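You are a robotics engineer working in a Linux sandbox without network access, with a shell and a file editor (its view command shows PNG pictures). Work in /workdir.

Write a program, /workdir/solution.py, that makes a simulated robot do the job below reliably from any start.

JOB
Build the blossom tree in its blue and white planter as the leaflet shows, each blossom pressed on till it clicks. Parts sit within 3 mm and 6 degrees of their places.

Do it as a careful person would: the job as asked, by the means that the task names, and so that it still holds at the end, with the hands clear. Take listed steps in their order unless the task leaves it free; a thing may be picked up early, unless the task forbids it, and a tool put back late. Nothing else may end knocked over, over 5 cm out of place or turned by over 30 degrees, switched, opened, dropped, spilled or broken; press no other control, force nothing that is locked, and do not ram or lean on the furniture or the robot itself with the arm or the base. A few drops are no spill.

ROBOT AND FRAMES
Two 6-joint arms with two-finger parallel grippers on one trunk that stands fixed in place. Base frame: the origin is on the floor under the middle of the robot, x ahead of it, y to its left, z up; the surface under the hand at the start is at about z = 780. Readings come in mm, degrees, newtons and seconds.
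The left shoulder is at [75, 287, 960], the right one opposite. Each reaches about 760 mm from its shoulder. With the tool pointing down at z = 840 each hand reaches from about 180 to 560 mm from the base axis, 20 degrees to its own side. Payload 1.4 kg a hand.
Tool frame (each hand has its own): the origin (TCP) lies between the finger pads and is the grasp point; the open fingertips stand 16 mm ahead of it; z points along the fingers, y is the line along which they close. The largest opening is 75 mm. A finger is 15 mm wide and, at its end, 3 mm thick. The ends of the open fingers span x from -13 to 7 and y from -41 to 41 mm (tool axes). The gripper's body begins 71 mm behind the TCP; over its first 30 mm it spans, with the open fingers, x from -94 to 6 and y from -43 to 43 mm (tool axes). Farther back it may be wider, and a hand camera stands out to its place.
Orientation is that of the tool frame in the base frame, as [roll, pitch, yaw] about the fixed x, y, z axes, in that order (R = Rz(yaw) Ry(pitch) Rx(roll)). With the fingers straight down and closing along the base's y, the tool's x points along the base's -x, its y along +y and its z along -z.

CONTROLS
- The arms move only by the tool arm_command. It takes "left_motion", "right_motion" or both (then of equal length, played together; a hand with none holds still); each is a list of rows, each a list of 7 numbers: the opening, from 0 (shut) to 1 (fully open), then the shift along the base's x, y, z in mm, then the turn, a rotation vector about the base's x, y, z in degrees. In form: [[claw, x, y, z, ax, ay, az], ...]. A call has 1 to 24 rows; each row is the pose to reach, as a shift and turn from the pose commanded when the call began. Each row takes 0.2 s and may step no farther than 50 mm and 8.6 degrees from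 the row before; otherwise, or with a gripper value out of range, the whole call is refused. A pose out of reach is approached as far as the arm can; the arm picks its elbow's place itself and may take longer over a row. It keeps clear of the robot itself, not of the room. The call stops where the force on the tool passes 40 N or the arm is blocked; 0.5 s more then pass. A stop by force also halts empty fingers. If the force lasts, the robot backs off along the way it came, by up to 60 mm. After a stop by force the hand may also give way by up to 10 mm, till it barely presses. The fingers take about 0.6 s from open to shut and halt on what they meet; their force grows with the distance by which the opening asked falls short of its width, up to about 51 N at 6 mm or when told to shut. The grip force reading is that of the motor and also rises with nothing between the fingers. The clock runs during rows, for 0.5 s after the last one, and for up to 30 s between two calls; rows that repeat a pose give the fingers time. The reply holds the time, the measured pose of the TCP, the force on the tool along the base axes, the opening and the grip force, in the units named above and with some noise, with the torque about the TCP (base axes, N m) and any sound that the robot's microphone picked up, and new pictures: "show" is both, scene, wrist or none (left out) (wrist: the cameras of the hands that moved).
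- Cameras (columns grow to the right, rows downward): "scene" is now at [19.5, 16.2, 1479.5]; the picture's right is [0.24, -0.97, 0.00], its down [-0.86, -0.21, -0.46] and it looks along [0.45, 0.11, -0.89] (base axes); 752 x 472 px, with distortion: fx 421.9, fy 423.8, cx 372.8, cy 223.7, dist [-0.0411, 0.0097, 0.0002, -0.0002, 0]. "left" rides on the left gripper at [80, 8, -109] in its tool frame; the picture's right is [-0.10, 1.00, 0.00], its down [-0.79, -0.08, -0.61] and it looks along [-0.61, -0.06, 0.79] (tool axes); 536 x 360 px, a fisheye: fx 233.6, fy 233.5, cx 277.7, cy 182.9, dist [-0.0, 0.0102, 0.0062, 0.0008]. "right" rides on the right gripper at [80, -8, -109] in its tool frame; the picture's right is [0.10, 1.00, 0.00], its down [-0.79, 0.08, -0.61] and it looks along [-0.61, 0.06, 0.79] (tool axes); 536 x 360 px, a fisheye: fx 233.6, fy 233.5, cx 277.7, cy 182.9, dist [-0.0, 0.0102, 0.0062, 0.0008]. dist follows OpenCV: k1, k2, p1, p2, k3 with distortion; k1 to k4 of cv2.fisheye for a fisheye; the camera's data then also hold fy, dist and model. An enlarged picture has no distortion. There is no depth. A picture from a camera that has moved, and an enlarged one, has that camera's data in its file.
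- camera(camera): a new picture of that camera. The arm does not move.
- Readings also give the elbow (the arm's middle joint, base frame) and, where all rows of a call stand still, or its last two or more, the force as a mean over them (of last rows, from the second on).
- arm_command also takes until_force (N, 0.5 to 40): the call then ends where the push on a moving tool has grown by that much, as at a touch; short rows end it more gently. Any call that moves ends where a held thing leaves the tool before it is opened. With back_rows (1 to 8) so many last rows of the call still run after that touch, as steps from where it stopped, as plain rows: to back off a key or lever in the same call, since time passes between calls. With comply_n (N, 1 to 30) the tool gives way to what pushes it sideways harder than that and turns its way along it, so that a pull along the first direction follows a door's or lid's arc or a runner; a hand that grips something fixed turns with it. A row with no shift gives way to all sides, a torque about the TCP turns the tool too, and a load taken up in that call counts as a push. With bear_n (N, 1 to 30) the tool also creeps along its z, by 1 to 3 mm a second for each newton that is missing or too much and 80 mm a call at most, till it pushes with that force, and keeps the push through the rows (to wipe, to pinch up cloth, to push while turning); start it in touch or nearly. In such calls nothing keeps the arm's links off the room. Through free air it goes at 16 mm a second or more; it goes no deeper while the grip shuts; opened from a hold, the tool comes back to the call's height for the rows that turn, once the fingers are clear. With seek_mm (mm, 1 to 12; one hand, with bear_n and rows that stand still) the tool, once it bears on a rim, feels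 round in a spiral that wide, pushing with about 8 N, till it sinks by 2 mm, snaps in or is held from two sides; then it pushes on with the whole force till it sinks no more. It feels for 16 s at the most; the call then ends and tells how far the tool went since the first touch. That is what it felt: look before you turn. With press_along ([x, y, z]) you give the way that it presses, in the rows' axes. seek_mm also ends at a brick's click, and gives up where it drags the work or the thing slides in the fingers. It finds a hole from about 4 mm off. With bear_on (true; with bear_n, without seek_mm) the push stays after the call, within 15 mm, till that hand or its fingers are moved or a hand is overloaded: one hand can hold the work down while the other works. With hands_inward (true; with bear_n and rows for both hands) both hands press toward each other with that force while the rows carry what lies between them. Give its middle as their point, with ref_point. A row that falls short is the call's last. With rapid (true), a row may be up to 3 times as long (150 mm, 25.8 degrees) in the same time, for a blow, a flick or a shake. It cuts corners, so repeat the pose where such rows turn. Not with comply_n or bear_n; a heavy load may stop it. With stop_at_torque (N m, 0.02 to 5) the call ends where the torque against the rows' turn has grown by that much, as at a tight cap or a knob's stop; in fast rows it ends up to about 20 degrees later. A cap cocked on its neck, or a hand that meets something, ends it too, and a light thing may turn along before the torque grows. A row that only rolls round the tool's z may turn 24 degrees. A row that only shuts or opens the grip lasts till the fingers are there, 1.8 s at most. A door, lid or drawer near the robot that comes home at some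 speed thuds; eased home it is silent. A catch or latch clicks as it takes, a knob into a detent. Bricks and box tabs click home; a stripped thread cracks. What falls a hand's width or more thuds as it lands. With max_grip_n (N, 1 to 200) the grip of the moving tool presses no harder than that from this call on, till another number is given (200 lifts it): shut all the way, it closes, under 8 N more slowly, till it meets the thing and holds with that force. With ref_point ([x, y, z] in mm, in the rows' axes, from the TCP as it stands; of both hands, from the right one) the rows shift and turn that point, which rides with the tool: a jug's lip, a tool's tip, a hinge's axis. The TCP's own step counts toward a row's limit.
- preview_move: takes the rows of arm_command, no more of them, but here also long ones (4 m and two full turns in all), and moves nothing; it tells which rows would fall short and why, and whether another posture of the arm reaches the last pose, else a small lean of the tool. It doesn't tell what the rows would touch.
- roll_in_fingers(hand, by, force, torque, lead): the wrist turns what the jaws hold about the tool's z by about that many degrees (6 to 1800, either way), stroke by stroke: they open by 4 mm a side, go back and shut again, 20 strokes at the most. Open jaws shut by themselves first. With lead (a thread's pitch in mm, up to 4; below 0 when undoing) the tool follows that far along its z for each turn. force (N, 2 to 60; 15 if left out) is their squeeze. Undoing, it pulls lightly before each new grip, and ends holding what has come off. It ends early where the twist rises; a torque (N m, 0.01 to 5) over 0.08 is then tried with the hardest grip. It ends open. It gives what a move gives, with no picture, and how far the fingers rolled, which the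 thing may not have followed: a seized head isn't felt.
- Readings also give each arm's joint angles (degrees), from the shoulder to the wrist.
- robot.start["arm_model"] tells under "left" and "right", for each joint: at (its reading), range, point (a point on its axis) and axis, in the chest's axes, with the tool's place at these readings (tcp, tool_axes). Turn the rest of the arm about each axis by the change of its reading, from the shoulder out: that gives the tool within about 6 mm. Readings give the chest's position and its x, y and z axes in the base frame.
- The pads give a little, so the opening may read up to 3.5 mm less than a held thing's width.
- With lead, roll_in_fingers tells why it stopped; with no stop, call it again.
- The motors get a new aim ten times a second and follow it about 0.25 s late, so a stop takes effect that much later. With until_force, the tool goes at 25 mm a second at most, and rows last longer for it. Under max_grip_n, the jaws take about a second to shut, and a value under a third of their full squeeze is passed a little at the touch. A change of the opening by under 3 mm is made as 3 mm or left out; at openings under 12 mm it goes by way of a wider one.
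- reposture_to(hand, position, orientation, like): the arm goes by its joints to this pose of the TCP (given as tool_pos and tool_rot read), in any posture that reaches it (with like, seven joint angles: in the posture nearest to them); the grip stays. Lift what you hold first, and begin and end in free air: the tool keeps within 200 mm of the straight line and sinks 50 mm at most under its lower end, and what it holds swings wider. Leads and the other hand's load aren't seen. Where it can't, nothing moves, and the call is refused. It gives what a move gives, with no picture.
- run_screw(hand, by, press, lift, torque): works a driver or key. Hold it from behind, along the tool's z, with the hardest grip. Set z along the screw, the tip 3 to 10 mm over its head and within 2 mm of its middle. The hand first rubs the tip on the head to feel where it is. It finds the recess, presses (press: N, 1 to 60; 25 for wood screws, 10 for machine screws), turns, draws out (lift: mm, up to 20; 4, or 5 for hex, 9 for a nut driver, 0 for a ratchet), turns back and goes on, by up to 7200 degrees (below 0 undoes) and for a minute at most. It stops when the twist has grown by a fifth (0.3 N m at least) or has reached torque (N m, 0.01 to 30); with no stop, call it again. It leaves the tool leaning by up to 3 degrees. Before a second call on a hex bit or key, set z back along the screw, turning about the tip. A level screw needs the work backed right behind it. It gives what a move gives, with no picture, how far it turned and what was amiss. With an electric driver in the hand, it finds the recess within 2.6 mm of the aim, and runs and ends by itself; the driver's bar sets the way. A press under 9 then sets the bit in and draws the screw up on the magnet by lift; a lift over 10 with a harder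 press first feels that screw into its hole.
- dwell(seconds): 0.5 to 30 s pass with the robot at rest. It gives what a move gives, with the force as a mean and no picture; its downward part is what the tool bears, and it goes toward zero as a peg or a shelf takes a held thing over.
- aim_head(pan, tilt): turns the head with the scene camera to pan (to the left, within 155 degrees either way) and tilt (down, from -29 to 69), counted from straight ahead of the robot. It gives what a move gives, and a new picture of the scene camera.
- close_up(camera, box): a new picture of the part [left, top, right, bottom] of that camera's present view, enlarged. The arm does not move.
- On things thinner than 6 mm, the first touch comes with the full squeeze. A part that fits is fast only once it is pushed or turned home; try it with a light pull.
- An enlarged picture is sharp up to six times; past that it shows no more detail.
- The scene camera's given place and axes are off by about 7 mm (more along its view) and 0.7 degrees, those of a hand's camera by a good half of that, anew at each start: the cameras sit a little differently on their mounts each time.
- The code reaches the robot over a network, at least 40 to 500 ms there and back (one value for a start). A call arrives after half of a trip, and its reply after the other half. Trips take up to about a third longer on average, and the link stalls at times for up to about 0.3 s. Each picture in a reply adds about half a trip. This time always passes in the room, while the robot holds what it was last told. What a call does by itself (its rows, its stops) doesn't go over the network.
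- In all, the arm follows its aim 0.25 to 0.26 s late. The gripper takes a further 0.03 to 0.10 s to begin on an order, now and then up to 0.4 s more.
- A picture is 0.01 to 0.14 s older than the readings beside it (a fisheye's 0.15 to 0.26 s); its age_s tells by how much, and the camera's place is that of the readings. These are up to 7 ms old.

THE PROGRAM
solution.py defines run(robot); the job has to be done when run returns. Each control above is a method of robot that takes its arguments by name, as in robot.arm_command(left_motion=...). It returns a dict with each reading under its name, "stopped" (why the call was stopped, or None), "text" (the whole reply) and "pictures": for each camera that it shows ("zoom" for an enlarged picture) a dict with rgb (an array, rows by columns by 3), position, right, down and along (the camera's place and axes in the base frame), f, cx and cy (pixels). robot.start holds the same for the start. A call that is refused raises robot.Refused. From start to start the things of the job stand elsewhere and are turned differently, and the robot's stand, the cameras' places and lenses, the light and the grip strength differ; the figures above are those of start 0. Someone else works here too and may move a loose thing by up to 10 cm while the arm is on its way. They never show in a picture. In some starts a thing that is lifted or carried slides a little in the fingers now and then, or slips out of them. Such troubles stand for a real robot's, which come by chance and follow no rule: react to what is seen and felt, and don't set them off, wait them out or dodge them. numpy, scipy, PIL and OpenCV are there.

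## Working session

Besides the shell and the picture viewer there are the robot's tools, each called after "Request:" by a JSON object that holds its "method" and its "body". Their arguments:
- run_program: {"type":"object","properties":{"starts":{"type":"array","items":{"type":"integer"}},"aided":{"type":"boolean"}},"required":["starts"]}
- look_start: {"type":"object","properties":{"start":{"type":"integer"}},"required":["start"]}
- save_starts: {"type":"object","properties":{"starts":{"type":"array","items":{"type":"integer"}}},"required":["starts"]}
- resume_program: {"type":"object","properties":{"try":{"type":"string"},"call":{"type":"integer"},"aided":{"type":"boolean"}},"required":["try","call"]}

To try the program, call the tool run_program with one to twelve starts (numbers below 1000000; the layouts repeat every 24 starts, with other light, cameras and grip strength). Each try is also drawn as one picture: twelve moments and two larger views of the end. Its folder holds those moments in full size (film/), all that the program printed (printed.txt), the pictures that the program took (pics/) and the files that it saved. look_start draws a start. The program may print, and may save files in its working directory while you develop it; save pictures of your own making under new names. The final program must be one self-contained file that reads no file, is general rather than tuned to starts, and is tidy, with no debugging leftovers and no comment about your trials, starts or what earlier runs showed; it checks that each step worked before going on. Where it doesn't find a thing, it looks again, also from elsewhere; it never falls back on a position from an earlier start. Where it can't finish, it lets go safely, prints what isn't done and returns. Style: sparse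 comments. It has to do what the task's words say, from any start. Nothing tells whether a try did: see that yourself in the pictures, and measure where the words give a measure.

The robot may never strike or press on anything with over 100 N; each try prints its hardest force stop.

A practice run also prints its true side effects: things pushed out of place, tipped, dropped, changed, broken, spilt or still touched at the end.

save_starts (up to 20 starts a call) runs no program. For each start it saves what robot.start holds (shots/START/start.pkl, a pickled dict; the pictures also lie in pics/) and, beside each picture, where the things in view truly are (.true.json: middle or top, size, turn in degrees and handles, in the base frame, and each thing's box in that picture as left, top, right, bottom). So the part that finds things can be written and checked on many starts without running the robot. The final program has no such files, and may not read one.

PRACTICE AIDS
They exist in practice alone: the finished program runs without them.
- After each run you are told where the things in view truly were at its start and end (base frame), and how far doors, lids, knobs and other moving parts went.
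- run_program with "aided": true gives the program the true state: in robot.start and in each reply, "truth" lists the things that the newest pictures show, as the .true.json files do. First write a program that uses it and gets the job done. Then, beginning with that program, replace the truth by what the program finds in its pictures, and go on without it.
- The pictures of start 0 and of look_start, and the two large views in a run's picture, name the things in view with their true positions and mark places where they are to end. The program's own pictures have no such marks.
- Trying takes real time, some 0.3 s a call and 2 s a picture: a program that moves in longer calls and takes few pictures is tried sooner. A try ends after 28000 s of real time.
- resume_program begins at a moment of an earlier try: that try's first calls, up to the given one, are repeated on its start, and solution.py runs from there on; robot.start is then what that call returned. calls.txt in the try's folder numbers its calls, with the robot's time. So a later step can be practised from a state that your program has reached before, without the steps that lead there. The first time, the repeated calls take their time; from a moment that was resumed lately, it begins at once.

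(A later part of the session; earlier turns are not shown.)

```bash
cd /workdir/dev; ls; wc -l src/*
```

```text
ba.py
cam.py
dv.py
dv2.py
e1.py
e2.py
e3.py
e4.py
e5.py
e6.py
e7.py
ed.py
feas.py
ff.sh
fit1.pkl
fit2.pkl
fit5.pkl
fitf.pkl
kin.py
leaf.png
leaf.py
lg.sh
lib0.py
m.png
m1.png
mk.sh
mk2.sh
mont.py
old
ov.py
p1.py
pics.pkl
rect.py
shapes0.py
src
t1.py
t2.py
t3.py
t4.py
t5.py
t6.py
t7.py
t8.py
t9.py
tr.py
u1.py
u2.py
u3.py
u4.py
u5.py
u6.py
u7.py
u8.py
u9.py
v1.py
w1.py
w2.py
w3.py
w4.py
x0.py
x1.py
x2.py
x3.py
x4.py
x5.py
x6.py
x7.py
x8.py
y1.py
y2.py
y3.py
y4.py
y5.py
y6.py
   188 src/a_geom.py
    87 src/b_parts.py
   244 src/c_vision.py
    67 src/d_arm.py
   147 src/e_belief.py
   237 src/f_rig.py
   320 src/g_plan.py
   194 src/h_find.py
   630 src/i_job.py
   108 src/z_dev.py
  2222 total
```

```bash
cd /workdir/dev; cat src/a_geom* src/b_parts*
```

```text
"""Builds the blossom tree: plate, trunk, envelope, two branches and six blossoms.

Every part has a model. Their poses and the errors of the arms and cameras are kept in one belief that is fitted
to the pictures, and each move is planned from that belief. Lengths are in mm, angles in degrees.
"""
import contextlib
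import functools
import itertools

import cv2
import numpy as np
from scipy.spatial import ConvexHull
from scipy.spatial.transform import Rotation

TABLE = 780.0
X, Y, UP = np.eye(3)


# ---------------------------------------------------------------- geometry

def vec(*values):
    return np.array(values, float)


def norm(v):
    return np.linalg.norm(v, axis=-1)


def dot(u, v):
    return (u * v).sum(-1)


def unit(v):
    return v / np.maximum(norm(v), 1e-12)[..., None]


def turn(rotvec):
    rotvec = np.asarray(rotvec, float)
    matrices = Rotation.from_rotvec(np.radians(rotvec).reshape(-1, 3)).as_matrix()
    return matrices.reshape(rotvec.shape + (3,))


def turn_of(R):
    return np.degrees(Rotation.from_matrix(R.reshape(-1, 3, 3)).as_rotvec()).reshape(R.shape[:-1])


def about(axis, angle):
    return turn(np.asarray(angle, float)[..., None] * axis)


def angle_about(axis, u, v):
    return np.degrees(np.arctan2(dot(axis, np.cross(u, v)), dot(u, v) - dot(u, axis) * dot(v, axis)))


def rotate(R, v):
    return (R @ v[..., None])[..., 0]


def frame(R=np.eye(3), p=(0, 0, 0)):
    p = np.asarray(p, float)
    T = np.zeros(np.broadcast_shapes(R.shape[:-2], p.shape[:-1]) + (4, 4))
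    T[..., :3, :3], T[..., :3, 3], T[..., 3, 3] = R, p, 1
    return T


def shift(x, y, z):
    return frame(p=(x, y, z))


def spin(angle):
    return frame(about(UP, angle))


def inv(T):
    back = np.swapaxes(T[..., :3, :3], -1, -2)
    return frame(back, -rotate(back, T[..., :3, 3]))


def apply(T, points):
    return np.asarray(points, float) @ np.swapaxes(T[..., :3, :3], -1, -2) + (T[..., None, :3, 3] if T.ndim > 2 else T[:3, 3])


def moved(T, by):
    return frame(T[..., :3, :3], T[..., :3, 3] + by)


def gap(A, B):
    """The shift and the turn, in base axes, that take pose B to pose A."""
    turned = turn_of(A[..., :3, :3] @ np.swapaxes(B[..., :3, :3], -1, -2))
    return np.concatenate([A[..., :3, 3] - B[..., :3, 3], turned], -1)


def yaw_of(T):
    return np.degrees(np.arctan2(T[..., 1, 0], T[..., 0, 0]))


def tilt_of(T):
    return np.degrees(np.arccos(np.clip(T[..., 2, 2], -1, 1)))


def wrap(angle):
    return (angle + 180) % 360 - 180


def ramp(x, low, high):
    return np.clip((x - low) / (high - low), 0, 1)


def square_to(axis):
    return unit(np.cross(axis, Y if abs(axis[1]) < 0.95 else X))


def box(low, high):
    return np.array([[x, y, z] for x in (low[0], high[0]) for y in (low[1], high[1])
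                     for z in (low[2], high[2])], float)


def ring(centre, radius, axis=UP, sides=12):
    return centre + radius * about(axis, np.arange(sides) * 360 / sides) @ square_to(axis)


def lathe(x, y, profile, sides=12):
    return np.vstack([ring(vec(x, y, z), r, sides=sides) for z, r in profile])


def egg(radii):
    levels = np.radians([-75, -45, -20, 0, 20, 45, 75])
    return lathe(0, 0, zip(np.sin(levels), np.cos(levels)), 14) * radii


def limb(*nodes):
    """Convex pieces of a tube through nodes (x, y, z, radius)."""
    nodes = np.asarray(nodes, float)
    along = unit(np.diff(nodes[:, :3], axis=0))
    axes = unit(np.vstack([along[:1], along[1:] + along[:-1], along[-1:]]))
    rings = [ring(node[:3], node[3], axis) for node, axis in zip(nodes, axes)]
    return [np.vstack(pair) for pair in zip(rings, rings[1:])]


class Shape:
    """A union of convex pieces, given as lists by colour; plain pieces hide and block but are not looked for."""

    def __init__(self, grain=5.0, accuracy=0.2, margin=0.0, **pieces):
        self.accuracy, self.margin = accuracy, margin
        self.colours = np.array([colour for colour, group in pieces.items() for _ in group])
        pieces = [piece for group in pieces.values() for piece in group]
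        self.points = np.vstack(pieces)
        self.first = np.cumsum([0] + [len(p) for p in pieces])
        self.low, self.high = self.points.min(0), self.points.max(0)
        self.middle, self.radius = (self.low + self.high) / 2, norm(self.high - self.low) / 2
        self.centres = np.array([(p.min(0) + p.max(0)) / 2 for p in pieces])
        self.radii = np.array([norm(p - c).max() for p, c in zip(pieces, self.centres)])
        hulls = [ConvexHull(p) for p in pieces]
        faces = [np.unique(hull.equations.round(5), axis=0) for hull in hulls]
        most = max(map(len, faces))
        self.planes = np.array([f[np.arange(most) % len(f)] for f in faces])
        skin = [self.points]
        for hull, radius in zip(hulls, self.radii):
            n = int(2 * radius / grain) + 1
            mix = np.array([(i, j, n - i - j) for i in range(n + 1) for j in range(n + 1 - i)]) / n
            skin.append((mix @ hull.points[hull.simplices]).reshape(-1, 3))
        skin = np.vstack(skin)
        skin = skin[np.argsort(-norm(skin - self.middle))]
        self.skin = skin[np.unique(np.floor(skin / grain), axis=0, return_index=True)[1]]

    def hits(self, origin, directions):
        """Distance along each ray to each piece; inf where it misses or is as near as a camera's own housing."""
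        to = self.centres - origin
        ahead = directions @ to.T
        ray, piece = np.nonzero(dot(to, to) - ahead ** 2 < self.radii ** 2)
        planes = self.planes[piece]
        slope = np.einsum('ijk,ik->ij', planes[..., :3], directions[ray])
        t = -(planes[..., :3] @ origin + planes[..., 3]) / np.where(np.abs(slope) < 1e-9, 1e-9, slope)
        enter = np.where(slope < 0, t, -np.inf).max(1)
        leave = np.where(slope >= 0, t, np.inf).min(1)
        out = np.full(ahead.shape, np.inf)
        met = (enter < leave) & (enter > 35)
        out[ray[met], piece[met]] = enter[met]
        return out

    def distance(self, points, far):
        """The least distance from the points to the shape, at most far and negative inside."""
        points = points[((points > self.low - far) & (points < self.high + far)).all(1)]
        for centre, radius, planes in zip(self.centres, self.radii, self.planes):
            near = points[norm(points - centre) < radius + max(far, 0)]
            if len(near):
                far = min(far, (near @ planes[:, :3].T + planes[:, 3]).max(1).min())
        return far


# ---------------------------------------------------------------- models of the parts and of the gripper

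def twig_ends(pins):
    return [lathe(x, y, [(z - 7.1, 3.0), (z - 3.0, 5.2), (z, 5.2)]) for x, y, z in pins]


def pin_pieces(pins):
    return [lathe(x, y, [(z, 2.0), (z + 5.2, 2.0), (z + 6.7, 1.6), (z + 7.7, 0.7)]) for x, y, z in pins]


def socket_piece(x, y, z):
    return np.vstack([box((-7.6, -7.6, -16.6), (7.6, 7.6, 0)), box((-5, -5, -23.7), (5, 5, -16.6))]) + (x, y, z)


def branch_shape(main, twig, pins):
    stub = lathe(0, 0, [(0, 7.6), (16.5, 6.9)])
    return Shape(brown=[stub] + limb(*main) + limb(*twig) + twig_ends(pins), gold=pin_pieces(pins),
                 plain=[box((-4, -4, -BRANCH_PEG), (4, 4, 0))])


def finger_shape(side):
    sections = [(16, -1.9, 3.4, 0.2, 2.1, 0.5, 0.4, 1, 1), (13, -6.1, 7, 0, 3.6, 1.1, 1.4, 1.9, 2),
                (0, -18.3, 6.3, 0.1, 6, 3, 1.4, 3.4, 4.6), (-18, -35.1, 6.1, 1.3, 11.6, 3.7, 1.9, 4.1, 8.6),
                (-40, -58.4, 5.1, 2.4, 21.8, 5.8, 1.7, 8, 18.2), (-62, -61, 6.1, 3.2, 29.1, 5, 3.1, 20, 23.6)]
    rings = [np.array([[x0, y0, z], [x1, y0, z], [x0 + c0, y1, z], [x1 - c1, y1, z], [x0, y0 + e0, z], [x1, y0 + e1, z]])
             for z, x0, x1, y0, y1, c0, c1, e0, e1 in sections]
    pieces = [np.vstack(pair) * (1, side, 1) for pair in zip(rings, rings[1:])]
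    return Shape(5.0, 0.6, black=pieces[:-1], plain=[pieces[-1], box((-96, 4, -66), (-55, 35, -41)) * (1, side, 1)])


SOIL, RIM, MOSS = 46.0, 52.0, 8.0
TRUNK_PEG, BRANCH_PEG, PIN = 28.0, 15.5, 7.7
RACK_TOP, BOARD_TOP = 38.0, 8.0
HOLE, SLOT, STONE = vec(-25, 0, 0), vec(42, -27, 0), vec(14.8, 9.4, 0)
SOCKETS = [vec(-46, 0, 55.5), vec(64, 0, 83.8)]
TRUNK_PINS = [vec(-18, 0, 122.2), vec(28, 0, 140.2)]
LONG_PINS = [vec(-72, 0, 36), vec(-26, -20, 48)]
SHORT_PINS = [vec(48.2, 3.8, 34), vec(8.2, -32.2, 33.8)]
STEM = [(0.7, 0, 10, 12.6), (-2.9, 0, 28.2, 11.5), (7.4, 0, 53.7, 9.7), (20, 0, 80.6, 7.7), (19.1, 0, 108, 5.9),
        (28.2, 0, 134.7, 3.9)]
LONG_LIMB = [(3.8, 0, 11.4, 6.1), (-22.1, 0, 24.1, 5.2), (-48.9, 3.8, 22.3, 4.3), (-72.1, -0.3, 30.2, 3.5)]
SHORT_LIMB = [(-4.1, -0.5, 11.5, 6.3), (24.6, 4, 21.2, 4.7), (48.3, 3.8, 28.1, 3.5)]
LONG_TWIG = [(-21.8, 1.4, 23.2, 5.3), (-24.2, -12, 31, 3.5), (-26, -20.1, 42.3, 3)]
SHORT_TWIG = [(2.5, 0.1, 13.4, 4.4), (6.2, -17.9, 18.7, 3.8), (8.3, -32.3, 27.7, 3)]

PLANTER = Shape(
    8.0,
    blue=[box((*low, RIM - 4.8), (*high, RIM)) for low, high in (
        ((-77, -52), (77, -42.6)), ((-77, 42.6), (77, 52)), ((-77, -52), (-67.3, 52)), ((67.3, -52), (77, 52)))],
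    plain=[box((-75, -50, 0), (75, 50, SOIL - 1))])
PLATE = Shape(
    8.0,
    green=[box((*low, 0), (*high, MOSS)) for low, high in (
        ((-66, -41), (-33.5, 41)), ((-16.5, -22.8), (66, 41)), ((-66, 8.5), (66, 41)), ((-66, -41), (26.3, -8.5)),
        ((-66, -41), (66, -31.2)), ((57.7, -41), (66, 41)), ((-66, -22.8), (66, -8.5)))],
    grey=[lathe(*STONE[:2], [(MOSS, 12.5), (20, 13.2), (31, 12.6), (37, 10), (41, 4)])])
TRUNK = Shape(
    brown=[lathe(0, 0, [(0, 18.1), (13.3, 13.1)])] + limb(*STEM)
    + limb((21.6, 0, 93.5, 5.1), (-3.9, 0, 103.3, 3.8), (-18, 0, 116.5, 3))
    + limb((-4.8, 0, 22.2, 7.9), (-27.1, 0, 26.4, 6.7), (-46.1, 0, 33.1, 5.5))
    + limb((8.9, 0, 52, 6.9), (37.1, 0, 54.4, 6.3), (64.5, 0, 61.3, 5.5))
    + [socket_piece(*at) for at in SOCKETS] + twig_ends(TRUNK_PINS),
    gold=pin_pieces(TRUNK_PINS), plain=[box((-7, -7, -TRUNK_PEG), (7, 7, 0))])
ENVELOPE = Shape(red=[box((-14, -2.5, 0), (14, 2.5, 56))])
LONG = branch_shape(LONG_LIMB, LONG_TWIG, LONG_PINS)
SHORT = branch_shape(SHORT_LIMB, SHORT_TWIG, SHORT_PINS)
BLOSSOM = Shape(
    4.0,
    yellow=list(apply(spin(72 * np.arange(5)) @ frame(about(Y, -7.7), (9.25, 0, 15.5)), egg((7.37, 6.95, 3.84)))),
    orange=[egg((4.05, 4.05, 3.2)) + (0, 0, 17.6)], green=[lathe(0, 0, [(0, 5.64), (14, 7.37)])])
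RACK = Shape(50.0, plain=[box((-130, -100, 0), (130, 100, 8)), box((-52, 33, 0), (127, 77, RACK_TOP)),
                          box((-57, -67, 0), (62, -23, RACK_TOP)), box((80, 41, 0), (120, 69, 48))])
STAND = Shape(100.0, margin=6.0,
              white=[np.vstack([box((-210, -97, 0), (210, -92, 3)), box((-210, 42, 262), (210, 47, 265))])],
              plain=[np.vstack([box((-210, -92, 0), (210, -84, 1)), box((-210, 45, 260), (210, 53, 262))]),
                     np.vstack([box((-170, -92, 0), (170, 97, 1)), box((-170, 45, 260), (170, 97, 262))]),
                     box((-210, -92, 0), (210, 97, 5))])
BACKDROP = Shape(300.0, plain=[box((0, -900, 0), (400, 900, 72))])

DEPTH = {PLATE: RIM - SOIL, TRUNK: TRUNK_PEG, ENVELOPE: 16.0, LONG: BRANCH_PEG, SHORT: BRANCH_PEG, BLOSSOM: PIN}

FINGERS = [finger_shape(1), finger_shape(-1)]
PALM = Shape(8.0, plain=[box((-94, -46, -90), (7, 46, -61)), lathe(-44, 0, [(-200, 30), (-88, 30)]),
                          box((-94, -20, -114), (-60, 20, -85)), box((70, -21, -131), (98, 21, -101))]
             + limb((-20, 0, -120, 10), (80, 0, -117, 12)))
```

```bash
cd /workdir/dev; cat src/g_plan*
```

```text
# ---------------------------------------------------------------- choosing grips and ways

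HOVER = 65.0
RETREAT = 36.0
LIFT = 18.0
GAPE = 16.0
CLUTTER = TABLE + 80
EYE = vec(80, 0, -109)


class Grip:
    """A tool pose in a part's frame, the part's width there and how much less good it is than the best."""

    def __init__(self, pose, width, cost):
        self.pose, self.width, self.cost = pose, width, cost


def gripper_points(opening):
    return np.vstack([FINGERS[0].skin + Y * opening / 2, FINGERS[1].skin - Y * opening / 2, PALM.skin])


def grips_across(point, axis, width, spins, tilts, cost=0.0, depth=6.0):
    """Grips whose jaws close square to the axis; at tilt 0 the fingers point against it."""
    axis = unit(vec(*axis))
    grips = []
    for closing in about(axis, spins) @ square_to(axis):
        for pointing in about(closing, tilts) @ -axis:
            pose = frame(np.stack([np.cross(closing, pointing), closing, pointing], 1), point)
            grips.append(Grip(pose @ shift(2, 0, -depth), width, cost))
    return grips


def grips_on_limb(nodes, index, part, spins, tilts, cost=0.0):
    """Deep grips on a limb, and shallow ones for when it lies on the table."""
    a, b = np.array(nodes[index]), np.array(nodes[index + 1])
    node = a + part * (b - a)
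    return (grips_across(node[:3], (b - a)[:3], 2 * node[3], spins, tilts, cost)
            + grips_across(node[:3], (b - a)[:3], 2 * node[3], spins[::2], tilts[::2], cost + 1.5, depth=12.5))


def in_sight(shape, grip):
    """The area of the gripped part that the hand's camera sees past the fingers."""
    points = apply(inv(grip.pose), shape.skin[::1 + len(shape.skin) // 250])
    fingers = [Body(shift(0, side * grip.width / 2, 0), shape=finger) for side, finger in zip((1, -1), FINGERS)]
    rays = unit(points[unhidden(EYE, points, fingers)] - EYE)
    return len(np.unique(np.floor(rays * 25) @ (1, 100, 10000)))


@functools.cache
def grips_of(shape):
    """The grips on a part in which the jaws touch nothing else of it."""
    round_about, steep, square = np.arange(0, 360, 15), np.arange(-70, 71, 10), np.r_[-140:-39:10, 40:141:10]
    if shape is PLATE:
        grips = grips_across(STONE + 24 * UP, UP, 26, round_about, steep)
    elif shape is TRUNK:
        grips = [grip for index, part, cost in ((1, 0.6, 0), (2, 0.5, 0), (2, 0.75, 0), (3, 0.6, 0.1), (4, 0.45, 0.3))
                 for grip in grips_on_limb(STEM, index, part, round_about, np.arange(-90, 91, 10), cost)]
        grips += [grip for at in SOCKETS for grip in grips_across(at - 7 * UP, UP, 15.2, [0, 90, 180, 270], steep, 1.0)]
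    elif shape is ENVELOPE:
        grips = (grips_across((0, 0, 48), UP, 5, [90, 270], steep, depth=9)
                 + grips_across((0, 0, 49), UP, 28, [0, 180], np.arange(-70, 71, 5), 0.1, depth=9)
                 + grips_across((0, 0, 44), UP, 28, [0, 180], np.r_[-90:-44:5, 45:91:5], 2.0, depth=15))
    elif shape is BLOSSOM:
        spins, tilts = np.arange(0, 360, 36), np.arange(-97.5, 98, 7.5)
        grips = (grips_across((0, 0, 15.5), UP, 31, spins, tilts, depth=9)
                 + grips_across((0, 0, 15.5), UP, 32, spins + 18, tilts[1::2], 0.4, depth=9)
                 + grips_across((0, 0, 3.5), -UP, 12.2, spins, np.arange(-45, 46, 7.5), 0.5, depth=11.5))
    else:
        places = ([(LONG_LIMB, 0, 0.4, 1.5), (LONG_LIMB, 1, 0.5, 2.2), (LONG_LIMB, 1, 0.9, 1.0)] if shape is LONG else
                  [(SHORT_LIMB, 0, 0.7, 1.5), (SHORT_LIMB, 1, 0.2, 2.2), (SHORT_TWIG, 1, 0.2, 0.8)])
        knob = (LONG_PINS if shape is LONG else SHORT_PINS)[1] - 1.5 * UP
        grips = (grips_across((0, 0, 9), UP, 14.5, round_about, steep, depth=10)
                 + grips_across(knob, UP, 10.4, round_about, steep, 0.4, depth=9))
        grips += [grip for nodes, index, part, cost in places for grip in grips_on_limb(nodes, index, part, round_about, square, cost)]
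    way_in = np.array([backed(np.eye(4), distance) for distance in (0, 10, 20, 35)])
    grips = [g for g in grips if PALM.distance(apply(inv(g.pose), shape.skin), 5) > 1
             and shape.distance(apply(g.pose, gripper_points(g.width + 6)), 5) > 1
             and shape.distance(apply(g.pose @ way_in, gripper_points(g.width + GAPE)).reshape(-1, 3), 5) > 3]
    areas = np.array([in_sight(shape, grip) for grip in grips])
    return [Grip(g.pose, g.width, g.cost + 1.5 * ramp(area / np.percentile(areas, 90), 0.55, 0.2)) for g, area in zip(grips, areas)]


def pinches(branch, pin):
    """Grips, in the branch's frame, with one jaw on a blossom and the other under the twig that bears it."""
    grips = []
    for R in (spin(np.arange(0, 360, 15))[:, None, None, :3, :3] @ about(X, [-12, 0, 12])[:, None]
              @ about(X, 90) @ about(UP, [0, 180])).reshape(-1, 3, 3):
        lean = np.degrees(np.arcsin(abs(R[2, 2])))
        for under in (10, 12, 14, 17, 20):
            pose, width = frame(R, pin + (22 - under) / 2 * UP) @ shift(2, 0, -10), 22 + under
            if branch.distance(apply(pose, gripper_points(width + 2)), 1) > 0:
                grips.append(Grip(pose, width, (under - 10) / 10 + lean / 30))
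                break
    return grips


def strain(hand, poses):
    """How awkward it is to hold the tool at these poses; inf where it cannot be done."""
    q = hand.posture(poses)
    room = hand.arm.room(q)
    sight = np.degrees(np.arcsin(rotate(poses[..., :3, :3], unit(hand.camera.nominal[:3, 3]))[..., 2]))
    cost = ramp(room, 20, 5) + 1.5 * ramp(q[..., 2], 48, 21) + ramp(sight, 30, 0) + ramp(sight, 32, 100) + ((q[..., 4] - 90) / 70) ** 2 + (q[..., 5] / 200) ** 2
    return np.where(room > 5, cost, np.inf)


def off_robot(points):
    """The least distance from the points to the deck that carries the arms, and to the shoulders on it."""
    x, y, z = points.reshape(-1, 3).T
    deck = np.hypot(np.maximum(x - 155, 0), np.maximum(z - 885, 0))
    shoulder = norm(np.c_[x - 75, np.abs(y) - 287, np.maximum(z - 1000, 0)]) - 60
    return min(deck.min(), shoulder.min())


def backed(pose, distance):
    return pose @ shift(0, 0, -distance)


class Seat(Body):
    """A pose on a base part, or on the table, where a part may be put, and how much less good it is than the best."""

    def __init__(self, base, local, cost=0.0):
        super().__init__(local, base)
        self.cost = cost


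class Plan:
    def __init__(self, hand, grip, seat, cost):
        self.hand, self.grip, self.seat, self.cost = hand, grip, seat, cost


def cheapest_chain(cost, extra, goals, legs):
    """The least total and the (place, hold) pairs of a chain of shared holds from place 0 to one of the last places."""
    final = np.arange(len(cost)) >= len(cost) - goals
    togo, layers = np.where(final, extra, np.inf), []
    for _ in range(legs):
        layers.append(cost + togo[:, None])
        togo = extra + np.where(final, 0, (cost + layers[-1].min(0)).min(1))
        total, togo[0] = togo[0], np.inf
    place, chain = 0, []
    while np.isfinite(total) and not final[place]:
        onward = layers.pop()
        hold = (cost[place] + onward.min(0)).argmin()
        chain += [(place, hold), (onward[:, hold].argmin(), hold)]
        place = chain[-1][0]
    return total, chain


class Planner:
    def __init__(self, rig):
        self.rig, self.failures, self.leeway = rig, [], 0

    def obstacles(self, *without):
        """The known things, but for those that ride on the given ones, and whatever may stand behind them all."""
        things = self.rig.things
        far = max((apply(t.pose, t.shape.points)[:, 0].max() for t in things if t.parent is None and t.shape is not STAND), default=600)
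        return [t for t in things if not any(map(t.rides_on, without))] + [Body(shift(far + 8 + self.leeway, 0, TABLE), shape=BACKDROP)]

    def dislike(self, hand, poses):
        """A cost for tool poses near those at which this hand has failed before."""
        offs = [(poses - pose)[..., :3, :] / (0.7, 0.7, 0.7, 15) for failed, pose in self.failures if failed is hand]
        return sum(1.2 * np.exp(-np.square(off).sum((-1, -2))) for off in offs)

    def swept(self, hand, q, opening, load=()):
        """Points of the gripper and of its load at each posture."""
        points = [apply(inv(hand.pose) @ thing.pose, thing.shape.skin) for thing in load]
        return apply(hand.reached(q), np.vstack(points + [gripper_points(opening)]))

    def clearance(self, hand, q, points, obstacles, far):
        links, far = hand.arm.links(q), min(far, off_robot(points) - 12)
        limbs = [apply(links[:, i + 1], body.shape.skin).reshape(-1, 3) for i, body in enumerate(hand.limbs)]
        points = np.vstack([points.reshape(-1, 3)] + limbs)
        for body in obstacles:
            far += body.shape.margin
            near = points[norm(points - body.middle) < body.shape.radius + max(far, 0)]
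            far = body.shape.distance(apply(inv(body.pose), near), far) - body.shape.margin
        return far

    def crowding(self, hand, pose, lift, opening, obstacles):
        """How tight it is for the gripper to come to the pose and to rise from it; inf where it would touch."""
        q = hand.posture(np.array([pose, backed(pose, 15), backed(pose, RETREAT), moved(pose, lift * UP)]))
        points = self.swept(hand, q, opening)
        fingers, palm = points[..., :-len(PALM.skin), 2].min(), points[..., -len(PALM.skin):, 2].min()
        if fingers < TABLE or palm < TABLE + 18:
            return np.inf
        free = self.clearance(hand, q, points, obstacles, 14)
        return np.inf if free < 2 else 1.5 * ramp(free, 14, 2) ** 2 + 0.4 * ramp(palm, CLUTTER, TABLE + 18) + ramp(fingers, TABLE + 3, TABLE)

    def choose(self, part, goals, stops=()):
        """The first leg of the best way to bring the part to one of the goals, if need be by way of stops, or None."""
        rig, lift = self.rig, DEPTH[part.shape] + LIFT
        others = self.obstacles(part)
        riders = [thing for thing in rig.things if thing.rides_on(part) and thing is not part]
        stops = [seat for seat in stops if self.has_room(part, seat, others)]
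        seats = [Seat(None, part.pose), *stops, *goals]
        places, holds, cost = np.array([seat.pose for seat in seats]), [], []
        for hand in rig.hands:
            grips = grips_of(part.shape) + [Grip(inv(part.local), hand.width, 0)] * (hand.held is part)
            at = places[:, None] @ np.array([grip.pose for grip in grips])
            cost.append(0.5 * strain(hand, at) + 0.4 * strain(hand, moved(at, lift * UP))
                        + 0.1 * strain(hand, backed(at, RETREAT)) + self.dislike(hand, at) + [grip.cost / 2 for grip in grips])
            holds += [(hand, grip) for grip in grips]
            if isinstance(part.parent, Tool):
                cost[-1][0] = np.inf
                cost[-1][0, -1] = 0 if hand.held is part else np.inf
        cost, extra = np.hstack(cost), np.array([seat.cost for seat in seats])
        checked = cost == 0
        for _ in range(4000):
            total, chain = cheapest_chain(cost, extra, len(goals), 4 if stops else 1)
            if not chain:
                break
            for place, hold in chain:
                if not checked[place, hold]:
                    hand, grip = holds[hold]
                    near = others + riders if place == 0 else others
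                    cost[place, hold] += self.crowding(hand, places[place] @ grip.pose, lift, grip.width + GAPE, near)
                    checked[place, hold] = True
                    break
            else:
                return Plan(*holds[chain[0][1]], seats[chain[1][0]], total)
        return None

    def ease(self, part):
        """What it costs to take the part from where it is."""
        plan = self.choose(part, [Seat(None, part.pose)])
        return plan.cost / 2 if plan else np.inf

    def has_room(self, part, seat, others):
        points = apply(seat.pose, part.shape.skin)
        if seat.parent:
            points = points[points[:, 2] > seat.pose[2, 3] + DEPTH[part.shape] + 4]
        need = 4 if seat.parent else 15
        return all(other.shape.distance(apply(inv(other.pose), points), need) >= need for other in others)

    def pinch(self, seat):
        """The best hand and grip to squeeze a blossom onto the pin of this seat, or None."""
        branch, options, plan = seat.parent, [], None
        for grip in pinches(branch.shape, seat.local[:3, 3]):
            pose = branch.pose @ grip.pose
            options += [(grip.cost + strain(hand, pose) + 0.1 * strain(hand, backed(pose, RETREAT)) + self.dislike(hand, pose),
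                         hand, grip) for hand in self.rig.hands]
        for cost, hand, grip in sorted(options, key=lambda option: option[0]):
            best = plan.cost if plan else np.inf
            if cost < best:
                cost += self.crowding(hand, branch.pose @ grip.pose, 0, grip.width + GAPE, self.obstacles())
            if cost < best:
                plan = Plan(hand, grip, seat, cost)
        return plan

    def insight(self, eye, hand, seat):
        """How much a camera at eye adds to the hand's own, for setting what it holds into the seat."""
        part, base, place = hand.held, seat.parent, seat.pose[:3, 3]
        scene = hand.bodies + [thing for thing in self.rig.things if thing not in (part, base) and thing.shape is not PLATE]
        rim = apply(base.pose, base.shape.skin)
        rim = rim[(norm(rim - place) < 1.5 * part.shape.radius) & (rim[:, 2] > place[2] - 25)]
        seen = [share_seen(eye, points[::1 + len(points) // 50], scene) for points in (apply(part.pose, part.shape.skin), rim)]
        return min(seen) * norm(np.cross(unit(eye - place), unit(hand.camera.pose[:3, 3] - place)))

    def viewpoints(self, hand, seat):
        """Postures, the best first, in which the other hand sees more than the head of this hand's work at the seat."""
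        spotter, place = self.rig.other(hand), seat.pose[:3, 3] + 15 * UP
        R = (about(UP, np.arange(0, 360, 20))[:, None, None] @ about(Y, np.arange(100, 171, 14))[:, None]
             @ about(UP, np.arange(0, 360, 45))).reshape(-1, 3, 3)
        poses = np.vstack([frame(R, place - R @ (20, 0, distance)) for distance in (150, 220)])
        poses = poses[spotter.arm.room(spotter.posture(poses)) > 8]
        eyes = (poses @ spotter.camera.local)[:, :3, 3]
        poses, eyes = poses[eyes[:, 2] > place[2] + 45], eyes[eyes[:, 2] > place[2] + 45]
        gain = np.array([self.insight(eye, hand, seat) for eye in eyes]) - norm(eyes - place) / 1500
        least = self.insight(self.rig.head.pose[:3, 3], hand, seat)
        obstacles = self.obstacles() + hand.bodies
        for i in np.argsort(-gain):
            q = spotter.posture(poses[i:i + 1])
            points = self.swept(spotter, q, spotter.width)
            if gain[i] > least and points[..., 2].min() > CLUTTER and self.clearance(spotter, q, points, obstacles, 50) >= 50:
                yield q[0]

    def vantages(self, place):
        """Hands and postures whose cameras look down on the place from different sides."""
        for yaw in (90, -90, 45, -45, 135, -135, 0):
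            pose = frame(about(UP, yaw) @ about(Y, 180), (*place, TABLE)) @ shift(110, 0, -210)
            hand = min(self.rig.hands, key=lambda hand: strain(hand, pose))
            if strain(hand, pose) < np.inf and self.crowding(hand, pose, 0, hand.width, self.obstacles()) < 0.1:
                yield hand, hand.posture(pose)

    def room_around(self, hand):
        """The gap between the hand, with its load, and the table or the nearest thing."""
        load = [thing for thing in self.rig.things if thing.rides_on(hand.tool)]
        points = self.swept(hand, hand.q[None], hand.width, load)
        return self.clearance(hand, hand.q[None], points, self.obstacles(hand.tool), min(50, points[..., 2].min() - TABLE))

    def route(self, hand, goal):
        """Postures that lead to the goal, clear of the known things and above the unknown ones."""
        if not np.isfinite(goal).all():
            raise Trouble(f'the {hand.side} arm cannot reach that far')
        load = [thing for thing in self.rig.things if thing.rides_on(hand.tool)]
        obstacles = self.obstacles(hand.tool) + self.rig.other(hand).bodies
        opening = max(hand.width, hand.opening)
        ends = np.array([hand.q, goal])
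        places = hand.reached(ends)[:, :3, 3]
        tight = [self.clearance(hand, q[None], self.swept(hand, q[None], opening, load), obstacles, 25) for q in ends]
        chance = np.random.default_rng(0)

        def clear(a, b):
            q = np.linspace(a, b, int(np.abs(b - a).max() / 2.5) + 2)[1:]
            away = norm(hand.reached(q)[:, None, :3, 3] - places)
            need = np.minimum((0.6 * np.array(tight) + 0.1 * away).min(1), 20)
            points = self.swept(hand, q, opening, load)
            if (points[..., 2].min(1) < np.minimum(CLUTTER, TABLE + away.min(1) * 0.8)).any():
                return False
            return all(self.clearance(hand, q[i:i + 3], points[i:i + 3], obstacles, 20) >= need[i:i + 3].min()
                       for i in range(0, len(q), 3))

        for attempt in range(150):
            rise = np.minimum(chance.uniform(0.5, 1.5, (2, 1)) * 2 * attempt, 35) * vec(0, -1, 0.2, 0.4, 0, 0)
            vias = ends + rise + chance.normal(0, min(attempt / 3, 15), (2, 6)) * (attempt > 8)
            way = [hand.q, *vias[:2 * (attempt > 0)], goal]
            if (attempt == 0 or hand.arm.room(vias).min() > 0) and all(map(clear, way, way[1:])):
                return way[1:]
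        raise Trouble(f'there is no free way for the {hand.side} arm')
```

```bash
cd /workdir/dev; sed -n 1,330p src/i_job*
```

```text
# ---------------------------------------------------------------- handling parts

def centred(part):
    """The part's pose if it stood straight in its seat, in the middle of its play."""
    if part.parent is None:
        return part.pose
    pivot = (part.shape.low[2] + DEPTH[part.shape] / 2) * UP
    return part.parent.pose @ frame(about(UP, yaw_of(part.local)), apply(part.local, pivot) - pivot)


class Worker:
    """Takes parts and puts them into seats, checking each move in the pictures."""

    def __init__(self, robot):
        self.rig = Rig(robot)
        self.belief, self.planner, self.finder = self.rig.belief, Planner(self.rig), Finder(self.rig)
        self.lost, self.clicked, self.clearings = [], [], []
        self.spotter = self.aimed = None

    def miss(self, *things):
        self.lost += [thing for thing in things if thing not in self.lost + self.clicked]

    def note_click(self, part):
        """Puts a click that was heard down to this part."""
        if self.rig.snapped and part.shape is BLOSSOM and part.parent:
            self.clicked.append(part)
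            self.lost = [thing for thing in self.lost if thing is not part]
        self.rig.snapped = False

    def travel(self, hand, q):
        self.rig.swing(hand, *self.planner.route(hand, q))

    def park(self, hand):
        if hand is self.spotter:
            self.spotter = None
        if np.abs(hand.q - PARK).max() > 5:
            self.travel(hand, PARK)

    def jolt(self, thing, spread):
        """Allows for the thing having been moved by about the spread, as far as its seat lets it."""
        swing = min(2.0, 70 / thing.shape.radius)
        if thing.parent is None:
            lean = 0.2 if tilt_of(thing.pose) < 3 else 1
            self.belief.loosen(thing, spread * vec(1, 1, 0.2, lean, lean, swing))
        elif isinstance(thing.parent, Tool):
            self.belief.loosen(thing, spread * vec(0.7, 0.7, 0.7, 2, 2, 2))
        else:
            self.belief.loosen(thing, min(spread, 2) * vec(0.3, 0.3, 0.5, 1.3 * swing, 1.3 * swing, swing))
            if thing.root.shape is RACK or spread > 2:
                self.jolt(thing.parent, spread)

    def watch(self, hand, point, radius, *needed, guesses=()):
        """Looks at what lies around the point. The guesses are other poses that the first needed thing may have."""
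        rig = self.rig
        things = [t for t in rig.things if t.slot and norm(t.middle - point) < 1.5 * radius + t.shape.radius]
        spots = np.vstack([apply(t.pose, t.shape.skin[::8]) for t in needed])
        cameras = [hand.camera] + [self.spotter.camera] if self.spotter else [hand.camera]
        if share_seen(rig.head.pose[:3, 3], spots[norm(spots - point) < 45], hand.bodies) > (0.7 if self.spotter else 0.4):
            cameras.append(rig.head)
        views = [view for view in (rig.zoom(camera, point, radius) for camera in cameras) if view]
        for thing in things:
            self.belief.loosen(thing, [0.1] * 6 if thing.parent else [0.1, 0.1, 0.02, 0.02, 0.02, 0.1])
        first = needed[0]
        if first is hand.held:
            guesses = [frame(about(Y, angle), (0, 0, 6)) @ shift(0, 0, -6) @ first.local for angle in (-12, 12, -25, 25, -40, 40)]
        saved, best = self.belief.save(), (-9, None, None)
        for spread, penalty, local in [(0, 0, first.local), (1.5, 0.05, first.local), (4, 0.1, first.local)] + [(2, 0.15, g) for g in guesses]:
            if best[1] and (min(best[1]) > (0.85 if spread < 2 else 0.75) or (spread == 2 and best[1][0] > 0.75)):
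                break
            self.belief.restore(saved)
            first.local = local
            for thing in needed:
                self.jolt(thing, spread)
            support = self.belief.fit(views, things + ([] if hand.held else hand.fingers), rig.scene)
            support = [max((value for other, value in support.items() if other is thing
                            or (thing.shape is PLANTER and other.rides_on(thing))), default=0) for thing in needed]
            if sum(support) - penalty > best[0]:
                best = sum(support) - penalty, support, self.belief.save()
        self.belief.restore(best[2])
        missing = [thing for thing, support in zip(needed, best[1]) if support < GOOD]
        if missing:
            self.miss(*missing)
            raise Trouble(f'the {missing[0].name} is not where it was expected')

    def reach(self, plan, base, *needed):
        """Brings the open jaws to the plan's grip on the base, looking twice on the way."""
        rig, hand, part = self.rig, plan.hand, needed[0]

        def grasp(distance=0):
            return backed((centred(base) if base is part else base.pose) @ plan.grip.pose, distance)

        def come(distance):
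            rig.approach(hand, grasp(distance), grasp()[:3, 3], -15 * grasp()[:3, 2])
            return apply(inv(grasp(distance)), hand.pose[:3, 3])

        self.park(rig.other(hand))
        self.aimed, hand.opening = (hand, grasp()), min(plan.grip.width + GAPE, OPEN)
        self.travel(hand, hand.posture(grasp(HOVER if hand.arm.room(hand.posture(grasp(HOVER))) > 2 else RETREAT)))
        self.watch(hand, part.middle, part.shape.radius + 50, *needed)
        come(24)
        self.watch(hand, part.middle, part.shape.radius + 30, *needed)
        for attempt in range(8):
            miss = come(0)
            say('grasp err', miss)
            if norm(miss * (1, 1, 0.6)) < 1.3 + 0.2 * attempt:
                return
            if attempt and norm(miss) > 6:
                break
        raise Trouble(f'the {hand.side} hand does not get to the {part.name}')

    def grip(self, part, plan, force=30):
        rig, hand = self.rig, plan.hand
        self.reach(plan, part, part)
        rig.jaws(hand, 0, max_grip_n=force)
        say('width', hand.width, plan.grip.width)
        if not max(plan.grip.width - 5.5, 1) < hand.width < plan.grip.width + 4.5:
            self.jolt(part, 3)
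            raise Trouble(f'the {hand.side} hand missed the {part.name}')
        self.belief.attach(part, hand.tool)
        hand.held = part
        self.jolt(part, 1.5)

    def take(self, part, plan):
        """Grips and lifts the part. Where its peg binds and the base comes along, it is put back."""
        rig, hand, source = self.rig, plan.hand, Seat(part.parent, part.local)
        self.grip(part, plan)
        self.watch(hand, part.middle, part.shape.radius + 25, part)
        if source.parent is None and part.shape in (PLATE, BLOSSOM) and part.pose[2, 3] < TABLE + 4:
            self.clearings += [apply(part.pose, (x, 0, 0))[:2] for x in ((0, -50, 50) if part.shape is PLATE else (0,))]
        low, clear = hand.pose, DEPTH[part.shape] + LIFT
        for rise, limit in ((11, 1.15), (clear, 2.3)) if source.parent else ((clear, np.inf),):
            high = moved(low, rise * UP)
            rig.slide(hand, high, pace=5)
            say('lifted', rise, round(high[2, 3] - hand.pose[2, 3], 1), hand.width, 'burden %.1f' % hand.burden(hand.posture(high), part.pose[:3, 3]))
            if hand.burden(hand.posture(high), part.pose[:3, 3]) > limit:
                rig.slide(hand, low, pace=4)
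                if hand.pose[2, 3] < low[2, 3] + 6:
                    self.jolt(source.parent, 4)
                    self.release(hand, source)
                    raise Trouble(f'the {part.name} binds')
                rig.slide(hand, high, pace=5)
        self.jolt(part, 1)
        self.watch(hand, part.middle, part.shape.radius + 25, part)

    def release(self, hand, seat):
        rig, part = self.rig, hand.held
        self.belief.attach(part, seat.parent)
        hand.held = None
        self.note_click(part)
        rig.jaws(hand, hand.width + GAPE - 2)
        rig.slide(hand, backed(hand.pose, RETREAT))
        for thing in filter(None, (part, seat.parent)):
            self.jolt(thing, 1.5)
        self.watch(hand, part.middle, part.shape.radius + 50, part, guesses=[seat.local])
        say('left', gap(part.local, seat.local))

    def lay(self, hand, seat):
        """Puts what the hand holds on the table."""
        part = hand.held
        self.travel(hand, hand.posture(moved(seat.pose, LIFT * UP) @ inv(part.local)))
        self.jolt(part, 0.5)
        self.watch(hand, part.middle, part.shape.radius + 25, part)
        self.rig.slide(hand, seat.pose @ inv(part.local), pace=3)
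        self.release(hand, seat)

    def post_spotter(self, hand, seat):
        """Has the other hand look on where the head sees too little."""
        other = self.rig.other(hand)
        insight = self.planner.insight(self.rig.head.pose[:3, 3], hand, seat)
        say('head insight', round(insight, 2))
        if insight < 0.5:
            for q in itertools.islice(self.planner.viewpoints(hand, seat), 3):
                with contextlib.suppress(Trouble):
                    self.travel(other, q)
                    self.spotter = other
                    say('spotter', q, round(self.planner.insight(other.camera.pose[:3, 3], hand, seat), 2))
                    return

    def insert(self, hand, seat):
        """Lines the held part up over its seat, dips it in with the shoulder alone and slides it home."""
        rig, part, base = self.rig, hand.held, seat.parent
        depth, end = DEPTH[part.shape], part.shape.low * UP
        play = 1.0 if part.shape is BLOSSOM else 0.5

        def above(height):
            return moved(seat.pose, height * seat.pose[:3, 2]) @ inv(part.local)

        def tip():
            return apply(part.pose, end)

        def miss():
            """The tip's place from the middle of the seat's mouth."""
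            return apply(inv(seat.pose), tip()) - end - depth * UP

        def arc():
            """The tip's way for a degree of the shoulder."""
            return hand.arm.twists(hand.q, tip())[:3, 1]

        def landing():
            way = seat.pose[:3, :3].T @ arc()
            return (miss() - way * miss()[2] / way[2])[:2]

        def look(spread=0.0):
            self.jolt(part, spread)
            self.jolt(base, spread)
            self.watch(hand, (part.middle + seat.pose[:3, 3]) / 2, max(part.shape.radius + 25, 60), part, base)

        def hover(height):
            rig.approach(hand, moved(above(depth), arc() * height / arc()[2]), tip(), 15 * UP)

        def dip(by):
            goal = hand.q + np.eye(6)[1] * by / -arc()[2]
            rig.follow(hand, np.linspace(hand.q, goal, 6)[1:])

        def line_up():
            for attempt in range(16):
                hover(4.5)
                limit = play + 0.03 * attempt
                a = landing()
                if attempt % 5 == 0 or (norm(landing()) < limit and 1.5 < miss()[2] < 8):
                    look()
                say('hover', a, landing(), miss()[2].round(1))
                if norm(landing()) < 1.25 * limit and 1.5 < miss()[2] < 8:
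                    return

        def sink():
            for side in (0, 1, 2, 3):
                if side:
                    rig.push(hand, tip(), about(UP, 120 * side) @ unit(seat.pose[:3, 3] - tip()) * (2, 2, 0) - 2 * UP)
                rig.slide(hand, above(-1), pace=3)
                rig.relax(hand)
                look(0.5)
                say('sunk', gap(part.pose, seat.pose), hand.force)
                if miss()[2] < 2 - depth:
                    self.belief.assume(part, base, seat.local, [0.8, 0.8, 1.5, 4, 4, 4])
                    return True
            rig.slide(hand, above(depth + 8), pace=4)
            return False

        self.aimed = hand, above(0)
        self.travel(hand, hand.posture(above(depth + LIFT)))
        look(0.4)
        self.post_spotter(hand, seat)
        hover(12)
        look()
        for _ in range(5):
            line_up()
            dip(miss()[2] + 6)
            say('PECK', miss(), hand.force)
            if rig.snapped and part.shape is BLOSSOM:
                return
            look(0.5)
            say('seen', miss(), gap(part.pose, seat.pose)[3:])
            if miss()[2] > -2.5:
                dip(-10)
            elif part.shape is BLOSSOM or sink():
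                return
            look(0.5)
        raise Trouble(f'the {part.name} does not go into its place')

    def press(self, hand, forces):
        """Pushes the held blossom down, harder each time, till it clicks."""
        for force in forces:
            if not self.rig.snapped:
                self.rig.push(hand, hand.held.pose[:3, 3], -force * UP)
                say('press', force, hand.force)
        self.rig.relax(hand)

    def pinch(self, blossom, plan):
        """Squeezes the blossom and its twig together, so that the loose branch bears no load."""
        rig, hand, branch = self.rig, plan.hand, blossom.parent
        say('PINCH', hand.side, round(plan.cost, 1), plan.grip.width, plan.grip.pose[:3, 2], plan.grip.pose[:3, 0])
        self.reach(plan, branch, blossom, branch)
        for force in (12, 20, 32):
            if not rig.snapped:
                rig.jaws(hand, 0, max_grip_n=force)
                say('squeezed', force, hand.width, hand.force)
        self.note_click(blossom)
        rig.jaws(hand, plan.grip.width + GAPE)
        rig.slide(hand, backed(hand.pose, RETREAT))
        self.jolt(blossom, 1)
        self.jolt(branch, 1)
        self.watch(hand, blossom.middle, 70, blossom, branch)
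        say('left', gap(blossom.local, plan.seat.local))

    def set_down(self, hand):
        """Lets go of what the hand holds low over a free place, however it lies in the fingers."""
        rig, part = self.rig, hand.held
        others = self.planner.obstacles(part)
        hanging = max(16, apply(part.local, part.shape.points)[:, 2].max())
        for place, yaw in itertools.product(self.clearings, (0, 45, -45, 90, -90)):
            pose = frame(about(UP, yaw) @ about(Y, 180), (*place, TABLE + hanging + 4))
            if (np.isfinite(strain(hand, pose) + self.planner.crowding(hand, pose, LIFT, hand.width + GAPE, others))
                    and self.planner.has_room(part, Seat(None, pose @ part.local), others)):
                self.park(rig.other(hand))
                self.travel(hand, hand.posture(moved(pose, LIFT * UP)))
                rig.slide(hand, pose, pace=4)
                self.let_go(hand)
                rig.slide(hand, backed(hand.pose, RETREAT))
                return
        raise Trouble(f'there is no free place for the {part.name}')

    def let_go(self, hand):
        """Opens the hand; its part is taken to be lost somewhere below."""
        part, hand.held = hand.held, None
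        self.belief.attach(part, None)
        part.local = moved(part.local, (TABLE - part.middle[2]) * UP)
        self.miss(*(thing for thing in self.rig.things if thing.rides_on(part)))
        self.rig.jaws(hand, hand.width + GAPE)

    def withdraw(self, hand):
        """Gets the hand clear after a trouble, and notes if it has lost what it held."""
        rig, part = self.rig, hand.held
        if np.abs(hand.q - PARK).max() < 5 and not part:
            return
        rig.relax(hand)
        if part:
            rig.jaws(hand, 0)
        if part and hand.width < 1:
            self.let_go(hand)
        elif not part and hand.opening == 0:
            rig.jaws(hand, hand.width + GAPE)
        if self.planner.room_around(hand) < 20:
            rig.slide(hand, moved(hand.pose, (DEPTH[part.shape] + 10) * UP) if hand.held else backed(hand.pose, RETREAT), pace=5)
        rig.anchor(hand)


# ---------------------------------------------------------------- the job
```

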